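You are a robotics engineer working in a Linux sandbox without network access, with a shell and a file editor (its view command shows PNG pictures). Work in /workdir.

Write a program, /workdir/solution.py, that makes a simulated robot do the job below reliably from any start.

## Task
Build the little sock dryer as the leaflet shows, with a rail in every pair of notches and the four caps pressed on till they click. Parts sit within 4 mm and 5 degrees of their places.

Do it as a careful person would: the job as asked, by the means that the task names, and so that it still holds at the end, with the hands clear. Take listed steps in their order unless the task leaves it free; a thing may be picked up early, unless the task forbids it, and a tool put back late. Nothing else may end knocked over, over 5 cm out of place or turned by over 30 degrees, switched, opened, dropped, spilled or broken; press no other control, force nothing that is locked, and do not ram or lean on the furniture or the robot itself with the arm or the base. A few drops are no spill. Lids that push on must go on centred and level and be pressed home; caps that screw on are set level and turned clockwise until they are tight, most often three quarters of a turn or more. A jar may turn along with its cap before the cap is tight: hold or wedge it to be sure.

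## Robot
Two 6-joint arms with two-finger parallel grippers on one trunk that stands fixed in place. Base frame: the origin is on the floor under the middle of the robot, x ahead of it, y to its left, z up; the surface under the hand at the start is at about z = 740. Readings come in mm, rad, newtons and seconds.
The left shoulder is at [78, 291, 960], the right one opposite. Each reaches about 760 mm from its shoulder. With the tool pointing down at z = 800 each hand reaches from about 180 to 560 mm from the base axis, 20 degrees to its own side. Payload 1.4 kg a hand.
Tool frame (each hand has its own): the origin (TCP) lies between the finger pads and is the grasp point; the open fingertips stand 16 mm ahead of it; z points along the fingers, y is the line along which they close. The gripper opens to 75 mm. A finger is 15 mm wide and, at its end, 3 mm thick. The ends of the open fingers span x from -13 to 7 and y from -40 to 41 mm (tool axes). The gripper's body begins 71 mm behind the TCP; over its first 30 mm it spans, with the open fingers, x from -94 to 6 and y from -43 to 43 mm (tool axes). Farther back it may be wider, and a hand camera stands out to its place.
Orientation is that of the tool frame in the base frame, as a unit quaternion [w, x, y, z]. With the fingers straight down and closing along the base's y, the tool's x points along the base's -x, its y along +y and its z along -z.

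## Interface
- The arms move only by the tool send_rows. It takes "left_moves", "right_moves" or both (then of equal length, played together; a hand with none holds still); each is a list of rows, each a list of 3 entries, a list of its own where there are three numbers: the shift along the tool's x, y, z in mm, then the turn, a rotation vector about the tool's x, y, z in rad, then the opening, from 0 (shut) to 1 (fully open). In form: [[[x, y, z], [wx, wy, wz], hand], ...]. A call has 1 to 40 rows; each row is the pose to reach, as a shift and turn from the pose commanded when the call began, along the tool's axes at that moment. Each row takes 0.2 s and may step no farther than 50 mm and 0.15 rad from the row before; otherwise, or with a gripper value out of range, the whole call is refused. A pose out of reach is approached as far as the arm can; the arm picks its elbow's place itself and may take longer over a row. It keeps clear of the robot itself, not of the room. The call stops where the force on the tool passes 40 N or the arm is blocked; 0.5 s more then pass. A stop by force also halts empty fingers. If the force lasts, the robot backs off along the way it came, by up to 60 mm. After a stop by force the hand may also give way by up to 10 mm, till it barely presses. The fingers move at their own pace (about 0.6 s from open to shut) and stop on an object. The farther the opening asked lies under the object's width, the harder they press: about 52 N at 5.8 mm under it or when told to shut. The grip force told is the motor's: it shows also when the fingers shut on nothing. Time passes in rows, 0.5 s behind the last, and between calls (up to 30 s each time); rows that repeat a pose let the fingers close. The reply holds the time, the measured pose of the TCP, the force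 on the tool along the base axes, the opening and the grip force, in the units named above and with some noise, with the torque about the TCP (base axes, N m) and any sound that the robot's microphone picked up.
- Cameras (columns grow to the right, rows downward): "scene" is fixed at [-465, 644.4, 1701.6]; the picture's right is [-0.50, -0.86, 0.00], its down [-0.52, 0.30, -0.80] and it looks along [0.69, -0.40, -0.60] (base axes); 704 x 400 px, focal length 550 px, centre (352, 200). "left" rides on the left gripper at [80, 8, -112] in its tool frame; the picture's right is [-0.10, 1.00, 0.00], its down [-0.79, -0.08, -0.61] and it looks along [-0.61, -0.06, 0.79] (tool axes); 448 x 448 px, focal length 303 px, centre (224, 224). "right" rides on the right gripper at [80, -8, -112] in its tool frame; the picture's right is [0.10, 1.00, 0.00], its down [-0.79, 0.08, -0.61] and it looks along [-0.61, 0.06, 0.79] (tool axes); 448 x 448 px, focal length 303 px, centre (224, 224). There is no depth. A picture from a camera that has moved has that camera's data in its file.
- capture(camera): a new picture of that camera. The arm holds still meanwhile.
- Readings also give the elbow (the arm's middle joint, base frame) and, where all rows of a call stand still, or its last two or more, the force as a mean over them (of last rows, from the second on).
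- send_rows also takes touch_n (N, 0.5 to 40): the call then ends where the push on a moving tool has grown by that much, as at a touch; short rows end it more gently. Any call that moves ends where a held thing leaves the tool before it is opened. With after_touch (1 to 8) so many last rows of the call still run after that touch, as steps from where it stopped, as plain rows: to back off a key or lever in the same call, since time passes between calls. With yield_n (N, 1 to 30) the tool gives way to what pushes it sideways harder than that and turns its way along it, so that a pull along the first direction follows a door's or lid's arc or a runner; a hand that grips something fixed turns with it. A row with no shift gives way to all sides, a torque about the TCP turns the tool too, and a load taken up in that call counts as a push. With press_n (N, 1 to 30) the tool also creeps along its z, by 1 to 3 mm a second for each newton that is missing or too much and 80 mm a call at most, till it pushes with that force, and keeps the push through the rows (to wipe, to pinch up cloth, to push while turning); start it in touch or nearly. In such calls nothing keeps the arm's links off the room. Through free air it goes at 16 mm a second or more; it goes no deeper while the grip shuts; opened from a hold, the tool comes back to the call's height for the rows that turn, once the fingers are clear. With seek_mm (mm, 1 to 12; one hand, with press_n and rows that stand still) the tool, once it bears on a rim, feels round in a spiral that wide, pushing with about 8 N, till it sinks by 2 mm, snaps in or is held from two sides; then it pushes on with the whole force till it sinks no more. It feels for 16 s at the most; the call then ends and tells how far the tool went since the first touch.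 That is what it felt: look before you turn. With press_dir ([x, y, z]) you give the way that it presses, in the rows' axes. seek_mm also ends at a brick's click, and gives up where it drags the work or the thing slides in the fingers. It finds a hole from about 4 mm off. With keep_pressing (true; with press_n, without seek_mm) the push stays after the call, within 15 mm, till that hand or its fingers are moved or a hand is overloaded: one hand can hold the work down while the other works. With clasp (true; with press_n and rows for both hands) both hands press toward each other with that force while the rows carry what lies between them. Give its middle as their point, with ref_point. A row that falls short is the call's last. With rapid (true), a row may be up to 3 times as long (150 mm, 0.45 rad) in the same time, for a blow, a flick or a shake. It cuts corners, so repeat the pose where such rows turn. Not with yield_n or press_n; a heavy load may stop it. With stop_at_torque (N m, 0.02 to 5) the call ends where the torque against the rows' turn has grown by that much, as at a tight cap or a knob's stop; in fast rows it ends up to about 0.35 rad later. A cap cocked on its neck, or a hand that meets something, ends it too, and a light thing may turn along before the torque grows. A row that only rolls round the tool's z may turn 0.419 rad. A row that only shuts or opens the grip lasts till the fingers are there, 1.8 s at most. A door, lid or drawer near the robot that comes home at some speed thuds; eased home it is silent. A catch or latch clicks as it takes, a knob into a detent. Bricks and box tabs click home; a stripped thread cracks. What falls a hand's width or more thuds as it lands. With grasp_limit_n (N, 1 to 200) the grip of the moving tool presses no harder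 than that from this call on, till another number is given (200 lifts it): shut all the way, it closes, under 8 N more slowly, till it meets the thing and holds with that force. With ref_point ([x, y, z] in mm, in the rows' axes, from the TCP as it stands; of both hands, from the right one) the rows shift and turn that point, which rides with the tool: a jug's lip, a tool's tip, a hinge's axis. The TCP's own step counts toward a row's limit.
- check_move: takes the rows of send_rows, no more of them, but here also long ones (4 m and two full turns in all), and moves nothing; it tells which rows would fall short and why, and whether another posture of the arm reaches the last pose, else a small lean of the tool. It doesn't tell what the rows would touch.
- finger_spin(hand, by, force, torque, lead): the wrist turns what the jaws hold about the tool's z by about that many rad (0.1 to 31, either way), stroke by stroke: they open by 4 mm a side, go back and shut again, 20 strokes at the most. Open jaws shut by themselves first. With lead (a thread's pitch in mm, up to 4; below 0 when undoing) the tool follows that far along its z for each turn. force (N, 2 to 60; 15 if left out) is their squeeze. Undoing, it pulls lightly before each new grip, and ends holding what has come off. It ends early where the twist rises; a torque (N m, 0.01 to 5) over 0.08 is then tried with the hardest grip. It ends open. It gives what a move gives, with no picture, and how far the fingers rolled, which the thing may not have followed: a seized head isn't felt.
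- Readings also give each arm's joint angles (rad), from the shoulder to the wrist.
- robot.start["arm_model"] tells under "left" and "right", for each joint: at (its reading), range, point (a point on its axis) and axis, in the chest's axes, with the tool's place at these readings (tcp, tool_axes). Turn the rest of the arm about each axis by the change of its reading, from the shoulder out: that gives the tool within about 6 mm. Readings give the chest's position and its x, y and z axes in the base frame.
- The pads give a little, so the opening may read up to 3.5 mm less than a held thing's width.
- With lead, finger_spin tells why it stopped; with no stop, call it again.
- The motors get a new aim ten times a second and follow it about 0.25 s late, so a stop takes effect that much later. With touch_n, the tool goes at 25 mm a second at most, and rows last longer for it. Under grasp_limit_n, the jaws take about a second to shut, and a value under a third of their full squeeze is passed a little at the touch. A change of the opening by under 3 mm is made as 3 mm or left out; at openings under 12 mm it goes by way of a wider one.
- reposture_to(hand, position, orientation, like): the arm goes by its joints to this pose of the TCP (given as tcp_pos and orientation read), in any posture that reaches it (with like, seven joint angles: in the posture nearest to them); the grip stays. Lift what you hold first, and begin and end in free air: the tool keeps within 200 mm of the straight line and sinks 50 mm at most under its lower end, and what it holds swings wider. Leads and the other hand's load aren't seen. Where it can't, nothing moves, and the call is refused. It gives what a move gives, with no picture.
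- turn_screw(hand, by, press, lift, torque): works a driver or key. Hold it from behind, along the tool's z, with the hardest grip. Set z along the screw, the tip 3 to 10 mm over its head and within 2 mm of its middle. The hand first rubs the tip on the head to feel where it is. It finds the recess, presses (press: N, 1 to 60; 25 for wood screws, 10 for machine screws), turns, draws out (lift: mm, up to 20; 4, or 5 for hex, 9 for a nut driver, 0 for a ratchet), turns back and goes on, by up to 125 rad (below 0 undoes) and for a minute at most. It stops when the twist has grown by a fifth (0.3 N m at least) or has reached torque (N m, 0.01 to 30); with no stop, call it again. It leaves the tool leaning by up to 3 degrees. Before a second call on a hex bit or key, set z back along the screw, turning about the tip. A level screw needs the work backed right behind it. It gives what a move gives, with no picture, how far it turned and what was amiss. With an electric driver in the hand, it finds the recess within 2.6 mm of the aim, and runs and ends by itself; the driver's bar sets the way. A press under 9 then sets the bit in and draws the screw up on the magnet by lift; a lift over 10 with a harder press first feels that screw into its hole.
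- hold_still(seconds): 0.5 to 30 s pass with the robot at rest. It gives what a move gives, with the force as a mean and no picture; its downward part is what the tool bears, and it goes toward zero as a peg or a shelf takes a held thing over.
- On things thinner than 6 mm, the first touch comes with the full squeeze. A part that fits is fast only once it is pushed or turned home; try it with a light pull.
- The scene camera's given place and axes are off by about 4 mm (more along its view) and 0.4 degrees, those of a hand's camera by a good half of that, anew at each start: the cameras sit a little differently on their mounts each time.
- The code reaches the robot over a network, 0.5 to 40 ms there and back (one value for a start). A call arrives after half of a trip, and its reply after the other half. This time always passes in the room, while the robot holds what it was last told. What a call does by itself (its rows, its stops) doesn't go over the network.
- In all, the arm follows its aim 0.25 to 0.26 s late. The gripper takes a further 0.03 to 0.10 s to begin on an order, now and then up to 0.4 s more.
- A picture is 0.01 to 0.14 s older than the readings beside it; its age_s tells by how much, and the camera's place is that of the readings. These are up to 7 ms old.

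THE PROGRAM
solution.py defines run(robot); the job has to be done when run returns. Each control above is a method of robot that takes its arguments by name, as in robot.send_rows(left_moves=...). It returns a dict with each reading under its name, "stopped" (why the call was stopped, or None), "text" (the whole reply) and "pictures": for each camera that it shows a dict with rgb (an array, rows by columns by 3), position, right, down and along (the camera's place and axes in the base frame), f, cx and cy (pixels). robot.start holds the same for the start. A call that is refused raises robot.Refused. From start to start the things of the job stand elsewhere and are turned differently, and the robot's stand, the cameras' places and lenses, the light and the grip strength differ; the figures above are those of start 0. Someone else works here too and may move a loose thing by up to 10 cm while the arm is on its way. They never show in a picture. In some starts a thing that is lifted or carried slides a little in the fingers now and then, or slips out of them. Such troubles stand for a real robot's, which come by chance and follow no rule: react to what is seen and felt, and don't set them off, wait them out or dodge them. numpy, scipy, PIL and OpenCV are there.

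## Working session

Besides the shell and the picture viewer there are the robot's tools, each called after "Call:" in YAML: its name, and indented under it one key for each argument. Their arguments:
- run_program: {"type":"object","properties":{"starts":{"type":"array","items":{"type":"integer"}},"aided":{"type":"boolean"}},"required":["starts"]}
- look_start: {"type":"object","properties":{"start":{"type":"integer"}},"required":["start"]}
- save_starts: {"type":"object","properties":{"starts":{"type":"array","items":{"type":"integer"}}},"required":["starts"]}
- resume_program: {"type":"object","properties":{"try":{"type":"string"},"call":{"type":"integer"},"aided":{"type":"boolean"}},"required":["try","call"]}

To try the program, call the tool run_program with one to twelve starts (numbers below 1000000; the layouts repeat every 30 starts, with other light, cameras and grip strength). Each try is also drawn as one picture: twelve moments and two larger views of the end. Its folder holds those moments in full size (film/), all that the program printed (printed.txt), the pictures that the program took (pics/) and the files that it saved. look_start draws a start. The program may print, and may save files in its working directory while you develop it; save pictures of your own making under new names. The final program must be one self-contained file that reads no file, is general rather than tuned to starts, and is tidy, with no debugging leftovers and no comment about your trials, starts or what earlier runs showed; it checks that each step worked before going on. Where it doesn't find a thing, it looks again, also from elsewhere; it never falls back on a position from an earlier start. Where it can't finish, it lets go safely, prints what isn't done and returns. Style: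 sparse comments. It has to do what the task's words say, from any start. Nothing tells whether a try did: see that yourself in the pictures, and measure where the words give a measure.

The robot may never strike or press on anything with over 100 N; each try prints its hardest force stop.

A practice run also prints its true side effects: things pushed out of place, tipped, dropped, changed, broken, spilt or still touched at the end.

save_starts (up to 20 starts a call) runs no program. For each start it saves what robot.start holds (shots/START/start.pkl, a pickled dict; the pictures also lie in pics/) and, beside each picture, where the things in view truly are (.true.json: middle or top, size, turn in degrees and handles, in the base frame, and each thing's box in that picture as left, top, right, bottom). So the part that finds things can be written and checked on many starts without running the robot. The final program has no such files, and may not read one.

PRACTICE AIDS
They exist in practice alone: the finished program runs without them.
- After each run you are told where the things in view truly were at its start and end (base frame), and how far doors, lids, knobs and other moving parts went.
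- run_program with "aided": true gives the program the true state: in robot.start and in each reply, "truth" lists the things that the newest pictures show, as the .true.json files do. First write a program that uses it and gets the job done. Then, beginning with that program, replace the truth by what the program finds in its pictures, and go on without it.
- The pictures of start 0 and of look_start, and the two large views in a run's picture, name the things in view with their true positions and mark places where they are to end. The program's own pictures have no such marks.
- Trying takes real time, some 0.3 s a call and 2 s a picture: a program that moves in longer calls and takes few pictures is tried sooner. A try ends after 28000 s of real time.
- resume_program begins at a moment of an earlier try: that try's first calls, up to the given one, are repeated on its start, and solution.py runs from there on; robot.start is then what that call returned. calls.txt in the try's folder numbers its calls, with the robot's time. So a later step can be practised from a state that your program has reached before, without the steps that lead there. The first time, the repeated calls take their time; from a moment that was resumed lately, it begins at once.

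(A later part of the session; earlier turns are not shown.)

```bash
cd /workdir && cat src/k_build.py src/e_arm.py
```

```text
# ---------------------------------------------------------------- the job

# how far a seated part may lie off its seat: about a point, shifts and turns (degrees)
PLAY = {"upright": ((0, 0, 15), 0.25, (0.35, 0.35, 0.1)), "wide": ((0, 0, 0), (0.8, 0.8, 0.2), (0.6, 0.15, 0.5)),
        "narrow": ((0, 0, 0), (1.3, 1.3, 0.2), (0.6, 0.15, 0.8)), "rail": ((0, 0, 0), (1.8, 0.7, 0.4), (0.1, 0.1, 0.3)),
        "cap": ((0, 0, 0), 1.2, (1, 1, 0.1))}
NAMES = {"wide": "wide arm", "narrow": "narrow arm"}


class Builder:
    MOST_SETBACKS = 30

    def __init__(self, robot):
        self.world = World(robot)
        self.hands, self.planner = Hands(self.world), Planner(self.world)
        self.finder, self.steps = Finder(self.hands), leaflet(self.world.base)
        self.move, self.setbacks = None, 0

    def build(self):
        self.wake()
        self.finder.survey()
        self.set_up_base()
        self.assemble()

    def assemble(self):
        while step := next((step for step in self.steps if not all(seat.part for seat in step)), None):
            dbg_check(self, step[0].kind)
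            self.fill(self.next_seat(step))
            if step[0].kind == "rail" and all(seat.part for seat in step):
                self.audit()

    def wake(self):
        for arm in self.world.arms.values():
            self.world.calibrate_mount(arm, View(self.world.robot.start["pictures"][arm.hand]))
            arm.follow(np.linspace(arm.q, arm.q - (0, 0.25, 0, 0, 0, 0), 5)[1:])
            self.hands.park(arm)

    def set_up_base(self):
        for _ in range(3):
            move = self.planner.building_site()
            if move is None:
                return
            dbg_move(self.world, move)
            with suppress(Trouble):
                self.hands.slide(move)
            self.finder.find_again(self.world.base)

    def next_seat(self, step):
        """The empty seat that lies farthest from the hand that will likely fill it."""
        root = min(ROOT.values(), key=lambda r: norm(r - self.world.source(step[0].kind).middle))
        return max((seat for seat in step if seat.part is None), key=lambda seat: norm(seat.pose()[:3, 3] - root))

    def supply(self, kind):
        """The parts of a kind that are free and have been seen well."""
        free = [p for p in self.world.of_kind(kind) if p.seat is None]
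        for attempt in range(6):
            if attempt:
                self.finder.search(kind)
            for part in free:
                if part.known and not part.sure:
                    self.finder.inspect(part)
            known = [p for p in free if p.known]
            if len(known) == len(free) or (known and attempt):
                break
        return known

    def fill(self, seat):
        relays = 0
        for _ in range(12):
            try:
                self.free_hands()
                parts = self.supply(seat.kind)
                if not parts:
                    break
                astray = [p for p in parts if norm(p.middle - apply(seat.pose(), p.shape.middle)) < seat.gates[0] + 15]
                if astray and seat.holds(astray[0]):
                    return self.book(astray[0], seat)
                self.move = self.planner.plan(astray or parts, seat, relays)
                if self.move is None:
                    for part in astray or parts:
                        part.sure = False
                    raise Trouble(f"no way was found to bring the {seat.kind} to its place")
                dbg_move(self.world, self.move)
                self.carry_out(self.move)
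                if seat.part:
                    return
                relays += 1
            except Trouble as trouble:
                self.take_note(trouble)
                seat.leeway += 0.3
                if self.move:
                    self.move.shun()
        raise Trouble(f"the {seat.kind} could not be put in its place")

    def take_note(self, trouble):
        dbg("TROUBLE", trouble)
        self.setbacks += 1
        if self.setbacks > self.MOST_SETBACKS:
            raise trouble
        if isinstance(trouble, Moved):
            with suppress(Trouble):
                self.finder.find_again(trouble.holder)

    def carry_out(self, move):
        hands, arm, part, seat = self.hands, self.world.arms[move.hand], move.part, move.seat
        height, entered = lift_of(part), seat.holders and seat.entered(part)
        hands.take(move)
        if not entered:
            hands.lift(arm, height)
        if not seat.holders:
            return hands.put_down(move)
        for attempt in range(3):
            try:
                if attempt or not entered:
                    hands.bring(move)
                hands.insert(move)
                break
            except Trouble as trouble:
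                if arm.load is None:
                    break
                if not arm.dropped and seat.height(part) < seat.above + 10 and norm(seat.offsets(part)[:, :2]).max() < 40:
                    with suppress(Trouble):
                        hands.lift(arm, 35)
                if attempt == 2 or arm.dropped:
                    raise
                self.take_note(trouble)
                hands.jostled(move, 4)
                hands.park(arm.partner)
        self.check(part, seat, arm)

    def check(self, part, seat, arm):
        """Books a part as seated if it is heard or seen to be; else finds out how it lies."""
        left_at, height = part.pose, max(seat.height(part), 0)
        if not part.clicked:
            part.other_poses = shift(z=-np.linspace(0, height, int(height / 30) + 2)) @ left_at if height > 8 else []
            seen = self.hands.examine(part, seat, arm)
            if not seen or (part.kind != "cap" and not seat.holds(part)):
                part.put(None, part.pose if seen else left_at, loose_spread(part.shape))
                self.finder.inspect(part, [seat.pose(h) for h in np.arange(0, seat.gates[0] + 12, 12)])
            part.other_poses = []
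            if not (part.known and seat.holds(part)):
                raise Trouble(f"the {part.kind} is not home")
        self.book(part, seat)

    def book(self, part, seat):
        base = self.world.base
        seat.part, part.seat = part, seat
        part.put(base, inv(base.pose) @ seat.pose(), spread_about(*PLAY[part.kind]))

    def audit(self):
        """Looks at the rails from several sides; a notch that has lost its rail counts as empty again."""
        rails = [p for p in self.world.of_kind("rail") if p.seat]
        for rail in rails:
            rail.credit = 0
            rail.loosen(spread_about((0, 0, 0), (0.5, 0.5, 3), (0.1, 1.2, 0.2)))
        views = self.finder.close_views(np.mean([rail.middle for rail in rails], 0), 120, 4)
        dbg("NOTE audit", [rail.credit for rail in rails], np.array([rail.seat.top(rail) for rail in rails]))
        for rail in rails if views else []:
            seat = rail.seat
            if rail.credit > 0 and seat.holds(rail):
                self.book(rail, seat)
                continue
            seat.part = rail.seat = None
            try:
                self.check(rail, seat, views[-1].arm)
            except Trouble as trouble:
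                self.take_note(trouble)

    def free_hands(self):
        """Puts down, or looks for, the part of a move that failed."""
        for arm in self.world.arms.values():
            part = arm.load
            if arm.dropped:
                dbg("DROPPED")
                last, arm.load = part.pose, None
                lying = shift(*part.middle[:2], TABLE) @ rot(2, heading(last)) @ RESTS[part.kind][0]
                part.put(None, lying, loose_spread(part.shape))
                self.finder.inspect(part, [last, self.move.origin])
            elif part is not None:
                move = self.planner.way_out(self.move)
                if move is None:
                    raise Trouble(f"there is no room to put the {part.kind} down")
                self.hands.put_down(move)

    def finish(self):
        """Lets go, draws the hands back and tells what is not done."""
        for _ in range(2):
            with suppress(Trouble):
                self.free_hands()
            for arm in self.world.arms.values():
                with suppress(Trouble):
                    self.hands.park(arm)
        missing = [seat.kind for step in self.steps for seat in step if seat.part is None]
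        for kind in dict.fromkeys(missing):
            print(f"Not in place: {missing.count(kind)} x {NAMES.get(kind, kind)}")
        silent = [cap for cap in self.world.of_kind("cap") if cap.seat and not cap.clicked]
        if silent:
            print(f"Pressed right down but not heard to click: {len(silent)} x cap")
        elif not missing:
            print("The sock dryer is built.")


def run(robot):
    builder = Builder(robot)
    try:
        builder.build()
    except Trouble as trouble:
        print("Stopped early:", trouble)
    finally:
        builder.finish()
# ---------------------------------------------------------------- the arms: errors and motion

class Trouble(Exception):
    """A step did not go as planned; the caller may look again and retry."""


class Moved(Trouble):
    """The base, the board or the tray is not where it was."""

    def __init__(self, holder):
        super().__init__(f"the {holder.kind} was moved")
        self.holder = holder


class Estimate:
    """One Gaussian over the arms' errors and the parts' poses."""

    def __init__(self):
        self.mean, self.cov = np.zeros(0), np.zeros((0, 0))

    def add(self, mean, sigma):
        slot = slice(len(self.mean), len(self.mean) + len(mean))
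        self.mean = np.r_[self.mean, mean]
        self.cov = np.pad(self.cov, (0, len(mean)))
        self.cov[slot, slot] = np.diag(np.square(sigma))
        return slot

    def drop_last(self, count):
        self.mean, self.cov = self.mean[:-count], self.cov[:-count, :-count]

    def fade(self, slot, keep, noise):
        self.mean[slot] *= keep
        self.cov[slot] *= keep
        self.cov[:, slot] *= keep
        self.cov[slot, slot] += noise

    def gain(self, slopes, info):
        """Kalman gain, to be applied to an information vector."""
        across = self.cov @ slopes.T
        return across @ np.linalg.inv(np.eye(len(info)) + info @ slopes @ across)

    def absorb(self, slopes, info, pull=None):
        gain = self.gain(slopes, info)
        if pull is not None:
            self.mean += gain @ pull
        self.cov -= gain @ info @ slopes @ self.cov
        self.cov = (self.cov + self.cov.T) / 2


STIFFNESS = np.array([80, 80, 80, 10, 10, 10]) * 1e3  # N mm / rad
FRICTION_LAG = np.array([6, 19, 16, 15, 14, 11]) * 1e-3
STEP_NOISE = np.array([1.3, 3, 3, 2.8, 2.2, 2.5]) * 1e-3
MASSES = ((1, (0, 0, 132), 1.4), (2, (125, 0, 50), 1.0), (3, (35, 0, -50), 0.46), (4, (0, 0, -25), 0.4), (5, (0, 0, -80), 0.7))
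JOINT_TWISTS = 6 * np.arange(6) + 9 + np.array(AXES)
SUBSETS = (np.arange(1, 64)[:, None] >> np.arange(6)) % 2 == 1


def gravity_torque(f):
    torque = np.zeros(6)
    for k, centre, mass in MASSES:
        moments = np.cross(apply(f[k], centre) - f[:k + 1, :3, 3], [0, 0, -9.81e-3 * mass])
        torque[:k + 1] += (moments * f[np.arange(k + 1), :3, AXES[:k + 1]]).sum(1)
    return torque


def pose_error(have, want):
    """Shift and turn, in world axes, that take one pose to another."""
    return np.r_[want[:3, 3] - have[:3, 3], have[:3, :3] @ untwist(inv(have) @ want)[3:]]


def damped_solve(slopes, error):
    scale = np.array([1, 1, 1, 150, 150, 150.0])
    a = slopes * scale[:, None]
    return np.linalg.solve(a.T @ a + 25 * np.eye(6), a.T @ (error * scale))


def lever_weights(tool, points, vertical, turn):
    """Maps a pose error at the TCP to the errors (mm) that matter: those of some points, and the turn."""
    rows = [np.diag([1, 1, vertical]) @ np.c_[np.eye(3), np.cross(p - tool[:3, 3], np.eye(3))] for p in points]
    return np.vstack([np.vstack(rows) / np.sqrt(len(rows)), np.c_[np.zeros((3, 3)), turn * np.eye(3)]])


class Arm:
    """Drives one arm by its joints and tells where its tool truly is."""

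    def __init__(self, robot, hand, estimate, listen):
        self.robot, self.hand, self.estimate, self.listen = robot, hand, estimate, listen
        links = np.tile([0.9] * 3 + [0.003] * 3, 7)
        links[:3] = 3
        links[JOINT_TWISTS] = 0.01, 0.012, 0.015, 0.02, 0.025, 0.06
        # link faults, backlash, sag under gravity, what is left over in this posture, the camera's mount
        mean = np.r_[np.zeros(42), np.array([-2.4, -1, -0.3, -0.8, -1.1, -0.6, 0, 0.7, 1, 6, 0, 0]) * 1e-3, np.zeros(12)]
        sigma = np.r_[links, np.array([0.8] * 6 + [0, 0.4, 0.8, 2, 2, 0] + [1.8] * 6) * 1e-3, [2.2] * 3, [0.004] * 3]
        self.slot = estimate.add(mean, sigma)
        self.leftover, self.mount_fault = (slice(self.slot.start + k, self.slot.start + k + 6) for k in (54, 60))
        self.slack, self.lag = np.zeros(6), np.tile(FRICTION_LAG, (2, 1))
        self.opening, self.load, self.load_width = 75.0, None, 0.0
        self.partner, self.synced = None, False
        self.q = self.command = self.joints(robot.start)
        self.note(robot.start)
        view = View(robot.start["pictures"][hand])
        self.mount, self.f, self.centre = inv(fk(hand, self.q)) @ view.pose, view.f, view.centre

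    def joints(self, reply):
        """Motor angles, sharpened with the finer reading of the tool's pose."""
        r, s = reply[self.hand + "_joint angles"], SIDE[self.hand]
        q = np.array([-s * r[0], r[1], r[3] - PI / 2, r[4] - PI / 2, s * (r[5] - PI / 2), s * r[6]])
        tool = shift_by(reply[self.hand + "_tcp_pos"])
        tool[:3, :3] = Rotation.from_quat(np.roll(reply[self.hand + "_orientation"], -1)).as_matrix()
        scale = np.array([0.01] * 3 + [1] * 3)
        a = jacobian(self.hand, q) * scale[:, None]
        return q + np.linalg.solve(a.T @ a + np.eye(6), a.T @ (pose_error(fk(self.hand, q), tool) * scale))

    def note(self, reply):
        q = self.joints(reply)
        step, lead = q - self.q, self.command - q
        slack = np.clip(self.slack + np.where(np.abs(step) > 8e-4, step, 0) / 0.0025, -1, 1)
        slack = np.where((np.abs(lead) > 0.5 * FRICTION_LAG) & (np.abs(step) > 0.01), np.sign(lead), slack)
        keep = np.exp(-max(norm(step) - 0.002, 0) / 0.35)
        noise = 0.0018 ** 2 * (1 - keep ** 2) + (np.array([5, 2, 2, 2, 2, 2]) * 1e-4 * (slack - self.slack)) ** 2
        self.estimate.fade(self.leftover, keep, np.diag(noise + 1e-8))
        self.q, self.slack, self.readings = q, slack, list(reply[self.hand + "_joint angles"])
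        self.gap, self.force = reply[self.hand + "_finger_gap"], np.array(reply[self.hand + "_contact_force"])

    def locate(self, q=None):
        """True pose of the tool, and its slopes against the estimate."""
        q = self.q if q is None else q
        x = self.estimate.mean[self.slot]
        features = np.array([self.slack, gravity_torque(frames(self.hand, q)), np.ones(6)])
        faults = x[:42].copy()
        faults[JOINT_TWISTS] += (x[42:60].reshape(3, 6) * features).sum(0)
        faults = twist(faults.reshape(7, 6))
        chain = [shift(*ROOT[self.hand]) @ faults[0]]
        for j in range(6):
            chain.append(chain[-1] @ LINKS[j] @ rot(AXES[j], q[j]) @ faults[j + 1])
        tool = chain[-1] @ FLANGE
        links = np.hstack([adjoint(m) for m in inv(tool) @ np.array(chain)])
        slopes = np.zeros((6, len(self.estimate.mean)))
        slopes[:, self.slot] = np.hstack([links] + [links[:, JOINT_TWISTS] * f for f in features] + [np.zeros((6, 6))])
        return tool, slopes

    @property
    def pose(self):
        return self.locate()[0]

    def locate_camera(self, q=None):
        tool, slopes = self.locate(q)
        mount = self.mount @ twist(self.estimate.mean[self.mount_fault])
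        slopes = adjoint(inv(mount)) @ slopes
        slopes[:, self.mount_fault] = np.eye(6)
        return tool @ mount, slopes

    @contextmanager
    def as_at(self, view):
        """Lets the estimate think that the arm still stands as it did for an earlier view."""
        def switch(state):
            self.q, self.slack, self.gap = state
            self.estimate.fade(self.leftover, 0, 0.002 ** 2 * np.eye(6))
        now = self.q, self.slack, self.gap
        switch(view.state)
        yield
        switch(now)

    def bias(self, q):
        """What a faultless arm would have to add to the motor angles q to stand as this one does."""
        return damped_solve(jacobian(self.hand, q), pose_error(fk(self.hand, q), self.locate(q)[0]))

    @property
    def posture(self):
        return self.q + self.bias(self.q)

    @property
    def blocks(self):
        return arm_blocks(self.hand, self.posture, self.gap)

    def motors(self, postures):
        postures = np.array(postures)
        ends = [self.bias(q - self.bias(q)) for q in postures[[0, -1]]]
        return postures - np.linspace(ends[0], ends[1], len(postures))

    @property
    def dropped(self):
        return self.load is not None and self.gap < 0.5 * self.load_width

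    def check_loads(self):
        for arm in (self, self.partner):
            if arm.dropped:
                raise Trouble(f"the {arm.load.kind} slipped out of the fingers")

    def lose_command(self):
        self.command, self.synced = self.q, False

    def call(self, control, **arguments):
        try:
            reply = getattr(self.robot, control)(**arguments)
        except self.robot.Refused as refusal:
            self.lose_command()
            raise Trouble(f"the {self.hand} arm was refused a move ({refusal})")
        self.note(reply)
        self.partner.gap = reply[self.partner.hand + "_finger_gap"]
        if reply["stopped"]:  # a stop resets the aim of both arms
            self.partner.note(reply)
            self.partner.lose_command()
        self.listen(reply)
        dbg_reply(reply)
        return reply

    def sync(self):
        """Makes the pose that the robot commands known again."""
        tool, self.command = fk(self.hand, self.q), self.q
        orientation = np.roll(Rotation.from_matrix(tool[:3, :3]).as_quat(), 1)
        self.call("reposture_to", hand=self.hand, position=tool[:3, 3].tolist(), orientation=orientation.tolist(), like=self.readings)
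        self.synced = True

    def send(self, commands):
        """Plays motor commands as rows."""
        self.check_loads()
        if not self.synced:
            self.sync()
        rows = [self.command]
        for command in np.clip(commands, LOWEST, HIGHEST):
            step = untwist(inv(fk(self.hand, rows[-1])) @ fk(self.hand, command))
            rows += list(np.linspace(rows[-1], command, int(max(norm(step[:3]) / 46, norm(step[3:]) / 0.14)) + 2)[1:])
        for k in range(1, len(rows), 40):
            chunk = np.array(rows[k:k + 40])
            moves = [[m[:3].tolist(), m[3:].tolist(), self.opening / 75]
                     for m in untwist(inv(fk(self.hand, self.command)) @ fk(self.hand, chunk))]
            self.command = chunk[-1]
            reply = self.call("send_rows", **{self.hand + "_moves": moves})
            stopped = reply["stopped"] or next((key for key in reply if key.startswith(self.hand + " hand out of reach")), None)
            if stopped:
                self.lose_command()
            self.check_loads()
            if stopped:
                raise Trouble(f"the {self.hand} arm was stopped ({stopped})")

    def lead(self, way):
        return (self.lag[0] - self.lag[1]) / 2 + way * (self.lag[0] + self.lag[1]) / 2

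    def follow(self, goals, push=None, hold=1):
        """Takes the motors through the goals, leading each by its friction; push adds to the last command."""
        commands, last, way, run = [], self.q, np.zeros(6), np.zeros(6)
        for goal in goals:
            step = np.where(np.abs(goal - last) > 0.0015, goal - last, 0)
            run = np.where(step * way < 0, 0, run) + np.abs(step)
            way, last = np.where(step == 0, way, np.sign(step)), last + step
            commands.append(last + self.lead(way))
        if push is not None:
            commands += list(np.linspace(commands[-1], commands[-1] + push, int(np.abs(push).max() / 0.1) + 2)[1:])
        self.send(commands + commands[-1:] * hold)
        if push is None and np.abs(self.command - self.q).max() > 0.08:
            dbg("NOTE far from command", (self.command - self.q) * 1000)
            self.lose_command()
        elif push is None:
            for side, sign in enumerate((1, -1)):
                seen = np.clip(sign * (self.command - self.q), 0.2 * FRICTION_LAG, 2 * FRICTION_LAG)
                self.lag[side] += 0.6 * (seen - self.lag[side]) * (way == sign)

    def glide(self, tool, pace=8.0, push=None):
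        """Moves the tool along a straight line."""
        start = self.pose
        step = untwist(inv(start) @ tool)
        count = int(max(norm(step[:3]) / pace, norm(step[3:]) / 0.05)) + 1
        line = ik(self.hand, between(start, tool, count))
        if not reachable(line).all():
            raise Trouble(f"the {self.hand} arm cannot reach along its way")
        motors = self.motors(line)
        self.follow((motors + np.linspace(self.q - motors[0], 0, count + 1))[1:], push)

    def give(self, point, force):
        """How far beyond the motors the command has to lie for a force at a point."""
        return force @ jacobian(self.hand, self.posture, point)[:3] / STIFFNESS

    def nudge(self, tool, weights):
        """One small correction by those joints that promise the least error in spite of their stick and slip."""
        a, b = weights @ jacobian(self.hand, self.posture), weights @ pose_error(self.pose, tool)
        some = a * SUBSETS[:, None, :]
        steps = np.linalg.solve(np.swapaxes(some, 1, 2) @ some + 100 * np.eye(6), (b @ some)[..., None])[..., 0]
        scatter = np.where(SUBSETS, STEP_NOISE + np.maximum(0.003 - np.abs(steps), 0), 0)
        cost = norm(steps @ a.T - b) ** 2 + scatter ** 2 @ norm(a.T) ** 2
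        self.follow([self.q + steps[cost.argmin()]])

    def settle(self, tool, weights, within, tries=6):
        """Corrects until the weighted error is small; returns what is left."""
        for attempt in range(tries + 1):
            error = norm(weights @ pose_error(self.pose, tool))
            if error < within * (1 + 0.08 * attempt) or attempt == tries:
                return error
            self.nudge(tool, weights)

    def set_opening(self, opening):
        if abs(opening - self.opening) > 1:
            self.opening = opening
            self.send([self.command] * 2)
```

```bash
cd /workdir && cat src/f_world.py src/j_search.py
```

```text
# ---------------------------------------------------------------- where the parts are

GOOD_MATCH = 0.5


def spread_about(point, shifts, turns):
    """Covariance of a part's twist for independent shifts of, and turns about, one of its points."""
    about = adjoint(shift_by(point))
    return about @ np.diag(np.r_[np.broadcast_to(shifts, 3), np.broadcast_to(turns, 3) * DEG] ** 2.0) @ about.T


def loose_spread(shape, scale=1.0):
    return spread_about(shape.middle, 4 * scale, np.array([8, 1, 1] if shape.size > 50 else [12, 12, 0.1]).clip(2.5) * scale)


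class Part:
    """A thing whose pose is kept relative to its parent: the table (None), an arm or another part."""

    def __init__(self, kind, estimate):
        self.kind, self.shape, self.estimate = kind, SHAPES[kind], estimate
        self.slot = estimate.add(np.zeros(6), np.zeros(6))
        self.parent, self.local, self.known = None, np.eye(4), False
        self.seat, self.match, self.seen, self.credit = None, None, 0.0, 0
        self.sure, self.blocking, self.clicked, self.presses = False, False, False, 0
        self.shunned, self.other_poses = np.zeros(1), []

    def locate(self):
        local = self.local @ twist(self.estimate.mean[self.slot])
        slopes = np.zeros((6, len(self.estimate.mean)))
        if self.parent is not None:
            pose, slopes = self.parent.locate()
            local, slopes = pose @ local, adjoint(inv(local)) @ slopes
        slopes[:, self.slot] += np.eye(6)
        return local, slopes

    @property
    def pose(self):
        local = self.local @ twist(self.estimate.mean[self.slot])
        return local if self.parent is None else self.parent.pose @ local

    @property
    def middle(self):
        return apply(self.pose, self.shape.middle)

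    @property
    def missed(self):
        """Whether the last picture should have shown it and did not."""
        return self.match is not None and self.match < 0.4 and self.seen > 45

    @property
    def found(self):
        return self.match is not None and self.match > GOOD_MATCH

    def fold(self):
        self.local = self.local @ twist(self.estimate.mean[self.slot])
        self.estimate.mean[self.slot] = 0

    def put(self, parent, local, cov):
        self.parent, self.local, self.known = parent, local, True
        self.estimate.fade(self.slot, 0, cov)

    def loosen(self, cov):
        self.estimate.cov[self.slot, self.slot] += cov

    def attach(self, parent):
        """Hands the part to another parent; its pose and the doubt about it stay."""
        local, slopes = self.locate()
        if parent is not None:
            pose, parent_slopes = parent.locate()
            local = inv(pose) @ local
            slopes = slopes - adjoint(inv(local)) @ parent_slopes
        self.parent, self.local = parent, local
        self.estimate.mean[self.slot] = 0
        cov = self.estimate.cov
        cov[self.slot] = slopes @ cov
        cov[:, self.slot] = cov @ slopes.T


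def relative(locate_a, locate_b):
    """Pose of b in a's frame, and the slopes of its twist."""
    (a, slopes_a), (b, slopes_b) = locate_a, locate_b
    pose = inv(a) @ b
    return pose, slopes_b - adjoint(inv(pose)) @ slopes_a


def stacked(evidence):
    """Joins (slopes, information, pull) of several parts."""
    slopes, infos, pulls = zip(*evidence)
    return np.vstack(slopes), block_diag(*infos), np.concatenate(pulls)


# kept clear, from where the board first stood: the low things beside the board and the tall ones behind the parts
SURROUNDINGS = [block(-140, 220, -500, -119, -20, 108), block(245, 700, 330, 1200, -20, 290)]


class World:
    def __init__(self, robot):
        self.robot, self.estimate = robot, Estimate()
        self.arms = {hand: Arm(robot, hand, self.estimate, self.listen) for hand in HANDS}
        for hand, other in OTHER.items():
            self.arms[hand].partner = self.arms[other]
        counts = {"base": 1, "board": 1, "tray": 1, "upright": 4, "wide": 2, "narrow": 2, "rail": 8, "cap": 4}
        self.parts = [Part(kind, self.estimate) for kind, count in counts.items() for _ in range(count)]
        self.base, self.board, self.tray = self.parts[:3]
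        self.front_edge, self.site, self.at_hand = 300.0, None, None

    def listen(self, reply):
        """Credits a click to the cap that is being worked on."""
        if self.at_hand and self.at_hand.kind == "cap" and any(sound in str(reply.get("heard")) for sound in ("snap", "click")):
            self.at_hand.clicked = True
        return reply

    def of_kind(self, *kinds):
        return [p for p in self.parts if p.kind in kinds]

    def source(self, kind):
        return self.tray if kind == "rail" else self.board

    def scene(self, without=()):
        return [(p.pose, p.shape) for p in self.parts if p.known and p not in without]

    def blocks(self, without=(), table=True):
        out = [block(-2000, 2000, -2000, 2000, TABLE - 100, TABLE)] * table
        out += [block(330, 2000, -2000, 2000, TABLE, 1005)] if self.site is None else moved(self.site, SURROUNDINGS)
        for part in self.parts:
            if (part.known or part.blocking) and part not in without:
                out += [b for pose in [part.pose, *part.other_poses] for b in moved(pose, part.shape.blocks)]
        return out

    def bare_table(self):
        return None if self.site is None else ((self.front_edge, self.site[1, 3] - 130), self.site[:2, 3] + (300, 1000))

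    def on_table(self, points, margin):
        return points[..., 0] > self.front_edge + margin

    def screens(self, arm, q=None):
        other = arm.partner
        links = other.blocks[:6]
        return [(arm.locate(q)[0], hand_shape(arm.gap)), (other.pose, hand_shape(other.gap)),
                (np.eye(4), block_shape(links[:4] + links[5:] + [PLATFORM]))]

    def picture(self, arm):
        view = View(self.listen(self.robot.capture(camera=arm.hand))["pictures"][arm.hand])
        nudge = damped_solve(jacobian(arm.hand, arm.q), pose_error(fk(arm.hand, arm.q), view.pose @ inv(arm.mount)))
        arm.q = arm.q + nudge
        view.arm, view.state = arm, (arm.q, arm.slack, arm.gap)
        return self.aim(view)

    def aim(self, view):
        view.pose, view.screens, view.bare_table = view.arm.locate_camera()[0], self.screens(view.arm), self.bare_table()
        return view

    def review(self, view, ignore=()):
        with view.arm.as_at(view):
            return self.observe(view.arm, view, ignore)

    def observe(self, arm, view=None, ignore=()):
        """Takes a picture and corrects the estimate with every known part that it shows."""
        view = self.aim(view) if view else self.picture(arm)
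        for part in set(self.parts) - set(ignore):
            part.match, part.seen = None, 0.0
        parts = [p for p in self.parts if p.known and p not in ignore]
        start = self.estimate.mean.copy()
        for _ in range(3):
            evidence = self.converge(arm, view, parts, start)
            doubtful = [p for p in evidence if not p.found]
            parts = [p for p in evidence if p not in doubtful]
            if all(np.trace(slopes.T @ info @ slopes @ self.estimate.cov) < 1 for slopes, info, _ in map(evidence.get, doubtful)):
                break
            self.estimate.mean = start.copy()
        self.estimate.mean = start
        if parts:
            self.estimate.absorb(*stacked(map(evidence.get, parts)))
        for part in self.parts:
            part.fold()
            part.credit += int(part.found) - int(part.missed)
        dbg_view(self, arm, self.aim(view))
        return self.aim(view)

    def calibrate_mount(self, arm, view):
        """Finds the open fingertips in a picture, and so where the camera sits on the hand."""
        tips = Part("fingertips", self.estimate)
        tips.put(arm, np.eye(4), spread_about((0, 0, 10), 0.2, 0.1))
        bare = copy.copy(view)
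        bare.screens = []
        evidence = self.converge(arm, bare, [tips], start := self.estimate.mean.copy())
        self.estimate.mean = start
        if evidence and tips.match > 0.55:
            self.estimate.absorb(*evidence[tips])
        dbg("mount", arm.hand, tips.match, self.estimate.mean[arm.mount_fault][:3])
        self.estimate.drop_last(6)

    def in_view(self, arm, view, parts):
        view.pose = arm.locate_camera()[0]
        view.screens[:1] = [(arm.pose, shape) for _, shape in view.screens[:1]]
        outlines = view.outlines([(p.pose, p.shape) for p in parts], self.scene()) if parts else []
        return {p: o for p, o in zip(parts, outlines) if o.length > 30}

    def converge(self, arm, view, parts, start):
        est = self.estimate
        outlines, hints, cov = self.in_view(arm, view, parts), [], est.cov
        for part in sorted(outlines, key=lambda p: -outlines[p].length * (1 + (p.shape.colour == BLUE).mean())):
            pose, slopes = relative(arm.locate_camera(), part.locate())
            spread = outlines[part].spread(pose, slopes @ cov @ slopes.T)
            if spread > 2.0:
                self.in_view(arm, view, [])
                found = align(part.shape, part.pose, slopes @ cov @ slopes.T, [view], self.scene([part]), int(np.clip(100 * spread, 400, 2500)))
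                info = outlines[part].information(pose, 0.05)[0]
                hints.append((slopes, info, info @ (untwist(inv(part.pose) @ found) + slopes @ (est.mean - start))))
                slopes, info, pull = stacked(hints)
                gain = est.gain(slopes, info)
                est.mean, cov = start + gain @ pull, est.cov - gain @ info @ slopes @ est.cov
        evidence = {}
        for step, reach in enumerate((5, 4, 3, 2, 2)):
            if step == 3 or (step == 0 and hints):
                outlines = self.in_view(arm, view, parts)
            camera, evidence = arm.locate_camera(), {}
            for part, outline in outlines.items():
                pose, slopes = relative(camera, part.locate())
                info, pull = outline.evidence(pose, reach)
                evidence[part] = slopes, info, pull + info @ slopes @ (est.mean - start)
                part.match, part.seen = outline.match, outline.length
            if evidence:
                slopes, info, pull = stacked(evidence.values())
                est.mean = start + est.gain(slopes, info) @ pull
        return evidence
# ---------------------------------------------------------------- looking for things

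def overviews(hand):
    """High postures from which a hand's camera sees its side of the table."""
    far, near = (-0.22, -0.02, -0.08), (-0.3, 0.25, -0.08)
    return [np.array([yaw * SIDE[hand], *pitches, 0, 0]) for yaw, pitches in ((0.2, far), (0.1, near), (-0.55, near), (-0.5, far))]


# half turns that change a part's outline only a little
REVERSALS = {"wide": rot(0, PI), "narrow": rot(0, PI), "upright": rot(0, PI)}


class Finder:
    def __init__(self, hands):
        self.hands, self.world = hands, hands.world

    def clues(self, views):
        scene = self.world.scene(self.world.of_kind("board", "tray"))
        return [Clues(view, scene) for view in views]

    def tour(self, stray):
        views = []
        for arm in self.hands.free_arms():
            for posture in overviews(arm.hand):
                posture = posture + stray * RNG.uniform(-1, 1, 6) * (0.3, 0, 0, 0, 0.1, 0.5)
                if self.hands.space(arm, gap=75.0).clearance(posture)[0] > 20:
                    with suppress(Trouble):
                        self.hands.travel(arm, posture, opening=75.0)
                        views.append(self.world.picture(arm))
            with suppress(Trouble):
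                self.hands.park(arm)
        return views

    def survey(self):
        """Learns the arms' faults from the base, then finds the holders, their stock and what lies loose."""
        world = self.world
        for attempt in range(3):
            views = self.tour(attempt > 0)
            if (world.base.known or self.anchor(views)) and all(p.known or self.add_holder(p, views) for p in (world.tray, world.board)):
                break
        else:
            raise Trouble("the base, the board or the tray was not found")
        world.site = world.board.pose
        for view in views:
            world.review(view, [world.base])
        for part in [p for p in world.parts if p.known and p.parent is not None and p.kind != "upright"]:
            _, share, length = fit(part.shape, part.pose, spread_about(part.shape.middle, 1, 0.3), views, world.scene([part]), 100)
            dbg("stock", part.kind, share, length)
            part.known = part.sure = share > 0.4
        around = apply(world.base.pose, np.c_[np.linspace(-80, 80, 20), np.resize([-45, 45], 20), np.zeros(20)])
        world.front_edge = table_edge([Clues(v, world.scene()) for v in views], around, (world.board.middle[1], world.tray.middle[1]))
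        self.sweep(views, ["wide", "narrow", "upright", "rail"])
        self.sweep(views, ["cap"])

    def anchor(self, views):
        world, base = self.world, self.world.base
        found = [(*hunt(PROBES["base"][0], [clues], self.allowed(), 3000), clues.view) for clues in self.clues(views)]
        dbg("anchor", np.array([f[1] for f in found]) * 100)
        found = sorted([f for f in found if f[1] > 0.4], key=lambda f: -f[1])
        if not found:
            return False
        base.put(None, found[0][0], spread_about((0, 0, 0), (30, 30, 0.1), (0.02, 0.02, 5)))
        base.known = self.confirm(base, [view for _, _, view in found])
        return base.known

    def confirm(self, part, views):
        """Corrects the estimate with earlier views; True if any of them shows a part where it is thought to be."""
        return any([self.world.review(view) and part.found for view in views])

    def add_holder(self, holder, views):
        world = self.world
        for view in views:
            with view.arm.as_at(view):
                world.aim(view)
        pose, score = hunt(PROBES[holder.kind][0], self.clues(views), self.allowed(), 8000)
        flat = spread_about(holder.shape.middle, (4, 4, 0.1), (0.02, 0.02, 1))
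        dbg("holder", holder.kind, score, pose[:3, 3], heading(pose) / DEG)
        if score < 0.7:
            return False
        holder.put(None, pose, flat)
        for kind, local in STOCK[holder.kind]:
            play = {"upright": (0.3, 0.4), "rail": ((2, 0.5, 0.5), 0.1)}.get(kind, ((1, 1, 0.3), (0.1, 0.1, 0.5)))
            part = next(p for p in world.of_kind(kind) if not p.known)
            part.put(holder, local, spread_about((0, 0, 15), *play))
            part.sure = True
        return True

    def allowed(self, centre=None, radius=None):
        site = self.world.site

        def test(points):
            good = (points[:, 0] > 150) & (points[:, 0] < 850) & (centre is None or norm(points[:, :2] - centre[:2]) < radius)
            for pose, half, _, _ in [] if site is None else moved(site, SURROUNDINGS):
                good &= (np.abs(apply(inv(pose), points)) > half)[:, :2].any(1)
            return good
        return test

    def best_fit(self, guesses, views, least):
        """The part and pose that explain the views best, of guesses (part, pose, how vague); None if none does."""
        fits = [(*fit(p.shape, pose, loose_spread(p.shape, scale), views, self.world.scene()), p) for p, pose, scale in guesses]
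        dbg_fits(fits)
        scored = []
        for pose, share, length, part in fits:
            share -= 0.03 * max(TABLE - 2 - apply(pose, part.shape.corners)[:, 2].min(), 0)
            if share > least and length > min(2 * part.shape.size, 50):
                scored.append((share ** 2 * length, part, pose))
        return max(scored, key=lambda s: s[0])[1:] if scored else None

    def recognise(self, views, kinds, allowed, hints=(), least=0.3):
        """Explains what is unknown in the views by the parts that are missing; hints are guesses to try as well."""
        world, clues = self.world, self.clues(views)
        while missing := {p.kind: p for p in world.of_kind(*kinds) + [hint[0] for hint in hints] if not p.known}:
            guesses = [hint for hint in hints if not hint[0].known]
            for kind, part in missing.items():
                hunts = [hunt(probes, clues, allowed) for probes in PROBES[kind]]
                guesses += [(part, pose, 0.4) for pose, score in hunts if score > max(0.3, 0.6 * max(s for _, s in hunts))]
            best = self.best_fit(guesses, views, least)
            if best is None:
                break
            part, pose = best
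            if part.kind in REVERSALS:
                other_way = pose @ shift_by(part.shape.middle) @ REVERSALS[part.kind] @ shift_by(-part.shape.middle)
                part, pose = self.best_fit([(part, pose, 0.3), (part, other_way, 0.4)], views, least) or best
            part.put(None, pose, loose_spread(part.shape))
            part.sure = False
            for clue in clues:
                clue.cover([(pose, part.shape)])

    def close_views(self, target, size, count, along=(0, 0, 0)):
        """Pictures of a place from near by and from different sides, by preference along an axis."""
        hands, views, taken = self.hands, [], [np.array([0, 0, -1.0])]
        scene = self.world.scene(self.world.of_kind("board", "tray"))
        for arm in sorted(hands.free_arms(), key=lambda arm: norm(ROOT[arm.hand] - target)):
            postures = hands.viewpoints(arm, target, 130 + size, 220 + 1.3 * size, count=12000)[:40]
            cameras = fk(arm.hand, postures) @ arm.mount
            rays = unit(cameras[:, :3, 3] - target)
            hidden = [Lens(c, arm.f, arm.centre).hidden(apply(inv(c), target[None]), scene)[0] for c in cameras]
            merit = 2 * np.abs(rays @ along) - np.abs(rays[:, 2] - 0.75) - hidden
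            for _ in range(min(4, len(postures))):
                if len(views) == count:
                    return views
                apart = np.minimum(np.arccos(np.clip(rays @ np.transpose(taken), -1, 1)).min(1), 0.9)
                k = np.argmax(merit + apart - Space.stride(arm.posture, postures) / 5000)
                taken.append(rays[k])
                with suppress(Trouble):
                    hands.travel(arm, postures[k], opening=75.0)
                    views.append(self.world.observe(arm))
        return views if views or size > 200 else self.close_views(target, size + 130, count, along)

    def inspect(self, part, poses=()):
        """Looks closely at how a loose part lies, which may be at other poses too; it is unknown afterwards if it is not there."""
        world, middle = self.world, part.middle
        hints = [(part, part.pose, 0.5), (part, part.pose, 2)] + [(part, pose, 1.2) for pose in poses]
        part.known, part.blocking = False, True
        views = self.close_views(middle, part.shape.size, 3)
        part.blocking = False
        for radius in (25 + 0.3 * part.shape.size, 150):
            if views and not part.known:
                self.recognise(views, [], self.allowed(middle, radius), hints, 0.5)
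        if part.known and part.kind == "cap":
            self.check_cap(part, views)
        if part.known:
            self.confirm(part, views)
            part.sure = True

    def check_cap(self, cap, views):
        """Tells which way a cap's mouth points, with more pictures of its ends if need be."""
        cap.known, cap.blocking = False, True
        pose, share, lead = turn_cap(cap.pose, views, self.world.scene())
        dbg("cap", share, lead, pose[2, 2])
        if share < 0.75 or lead < 0.1:
            views += self.close_views(cap.middle, cap.shape.size, 2, pose[:3, 2])
            pose, share, lead = turn_cap(pose, views, self.world.scene())
            dbg("cap again", share, lead, pose[2, 2])
        cap.put(None, pose, loose_spread(cap.shape, 0.5))
        cap.known, cap.blocking = share > 0.72, False

    def blind_spots(self, views):
        """Points just over the table that none of the views shows well."""
        points = np.stack(np.meshgrid(np.arange(170, 720, 25), np.arange(-500, 650, 25), TABLE + 20), -1).reshape(-1, 3)
        points, scene = points[self.allowed()(points)], self.world.scene(self.world.of_kind("board", "tray"))
        points = points[Space("left", self.world.blocks(table=False)).distance(Cluster(6, [0, 0, 0, 0]), shift_by(points), 1) > 3]
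        for view in views:
            seen = apply(inv(view.pose), points)
            points = points[~view.framed(seen, 25) | (norm(seen) > 650) | view.hidden(seen, scene)]
        return points

    def sweep(self, views, kinds):
        """Seeks the missing parts of some kinds in the views, and then in the places that these do not show."""
        world = self.world
        for looks_left in range(4, -1, -1):
            self.recognise(views, kinds, self.allowed())
            missing, spots = [part for part in world.of_kind(*kinds) if not part.known], self.blind_spots(views)
            if not (looks_left and missing and len(spots)):
                return
            target = spots[np.argmin(norm(spots - world.source(missing[0].kind).middle) + RNG.uniform(0, 200, len(spots)))]
            dbg("blind", len(spots), target)
            views += self.close_views(target, 170, 1)

    def search(self, kind):
        self.sweep([self.world.review(view) for view in self.tour(True)], [kind])

    def find_again(self, holder):
        """Finds the base, the board or the tray, with what it holds, after it has been moved."""
        world, former = self.world, holder.pose
        others = [p for p in world.parts if holder in (p, p.parent) or p.kind in ("board", "tray")]
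        for attempt in range(3):
            views = self.tour(True) if attempt else self.close_views(holder.middle, 250, 2)
            guesses = [(former, 30, 6)]
            pose, score = hunt(PROBES[holder.kind][0], [Clues(v, world.scene(others)) for v in views], self.allowed(holder.middle, 200))
            if score > 0.3:
                guesses.append((pose @ rot(2, PI * (pose[:3, 0] @ former[:3, 0] < 0)), 5, 1.5))
            fits = [fit(holder.shape, guess, spread_about(holder.shape.middle, (s, s, 0.1), (0.02, 0.02, turn)), views, world.scene([holder]), 1500)
                    for guess, s, turn in guesses]
            dbg("find again", holder.kind, score, [f[1:] for f in fits])
            pose = max(fits, key=lambda f: f[2])[0]
            holder.put(None, shift(*pose[:2, 3], TABLE) @ rot(2, heading(pose)), spread_about(holder.shape.middle, (4, 4, 0.1), (0.02, 0.02, 1.5)))
            if self.confirm(holder, views):
                return
            holder.put(None, former, spread_about(holder.shape.middle, (4, 4, 0.1), (0.02, 0.02, 1.5)))
        raise Trouble(f"the {holder.kind} is not to be found")
```

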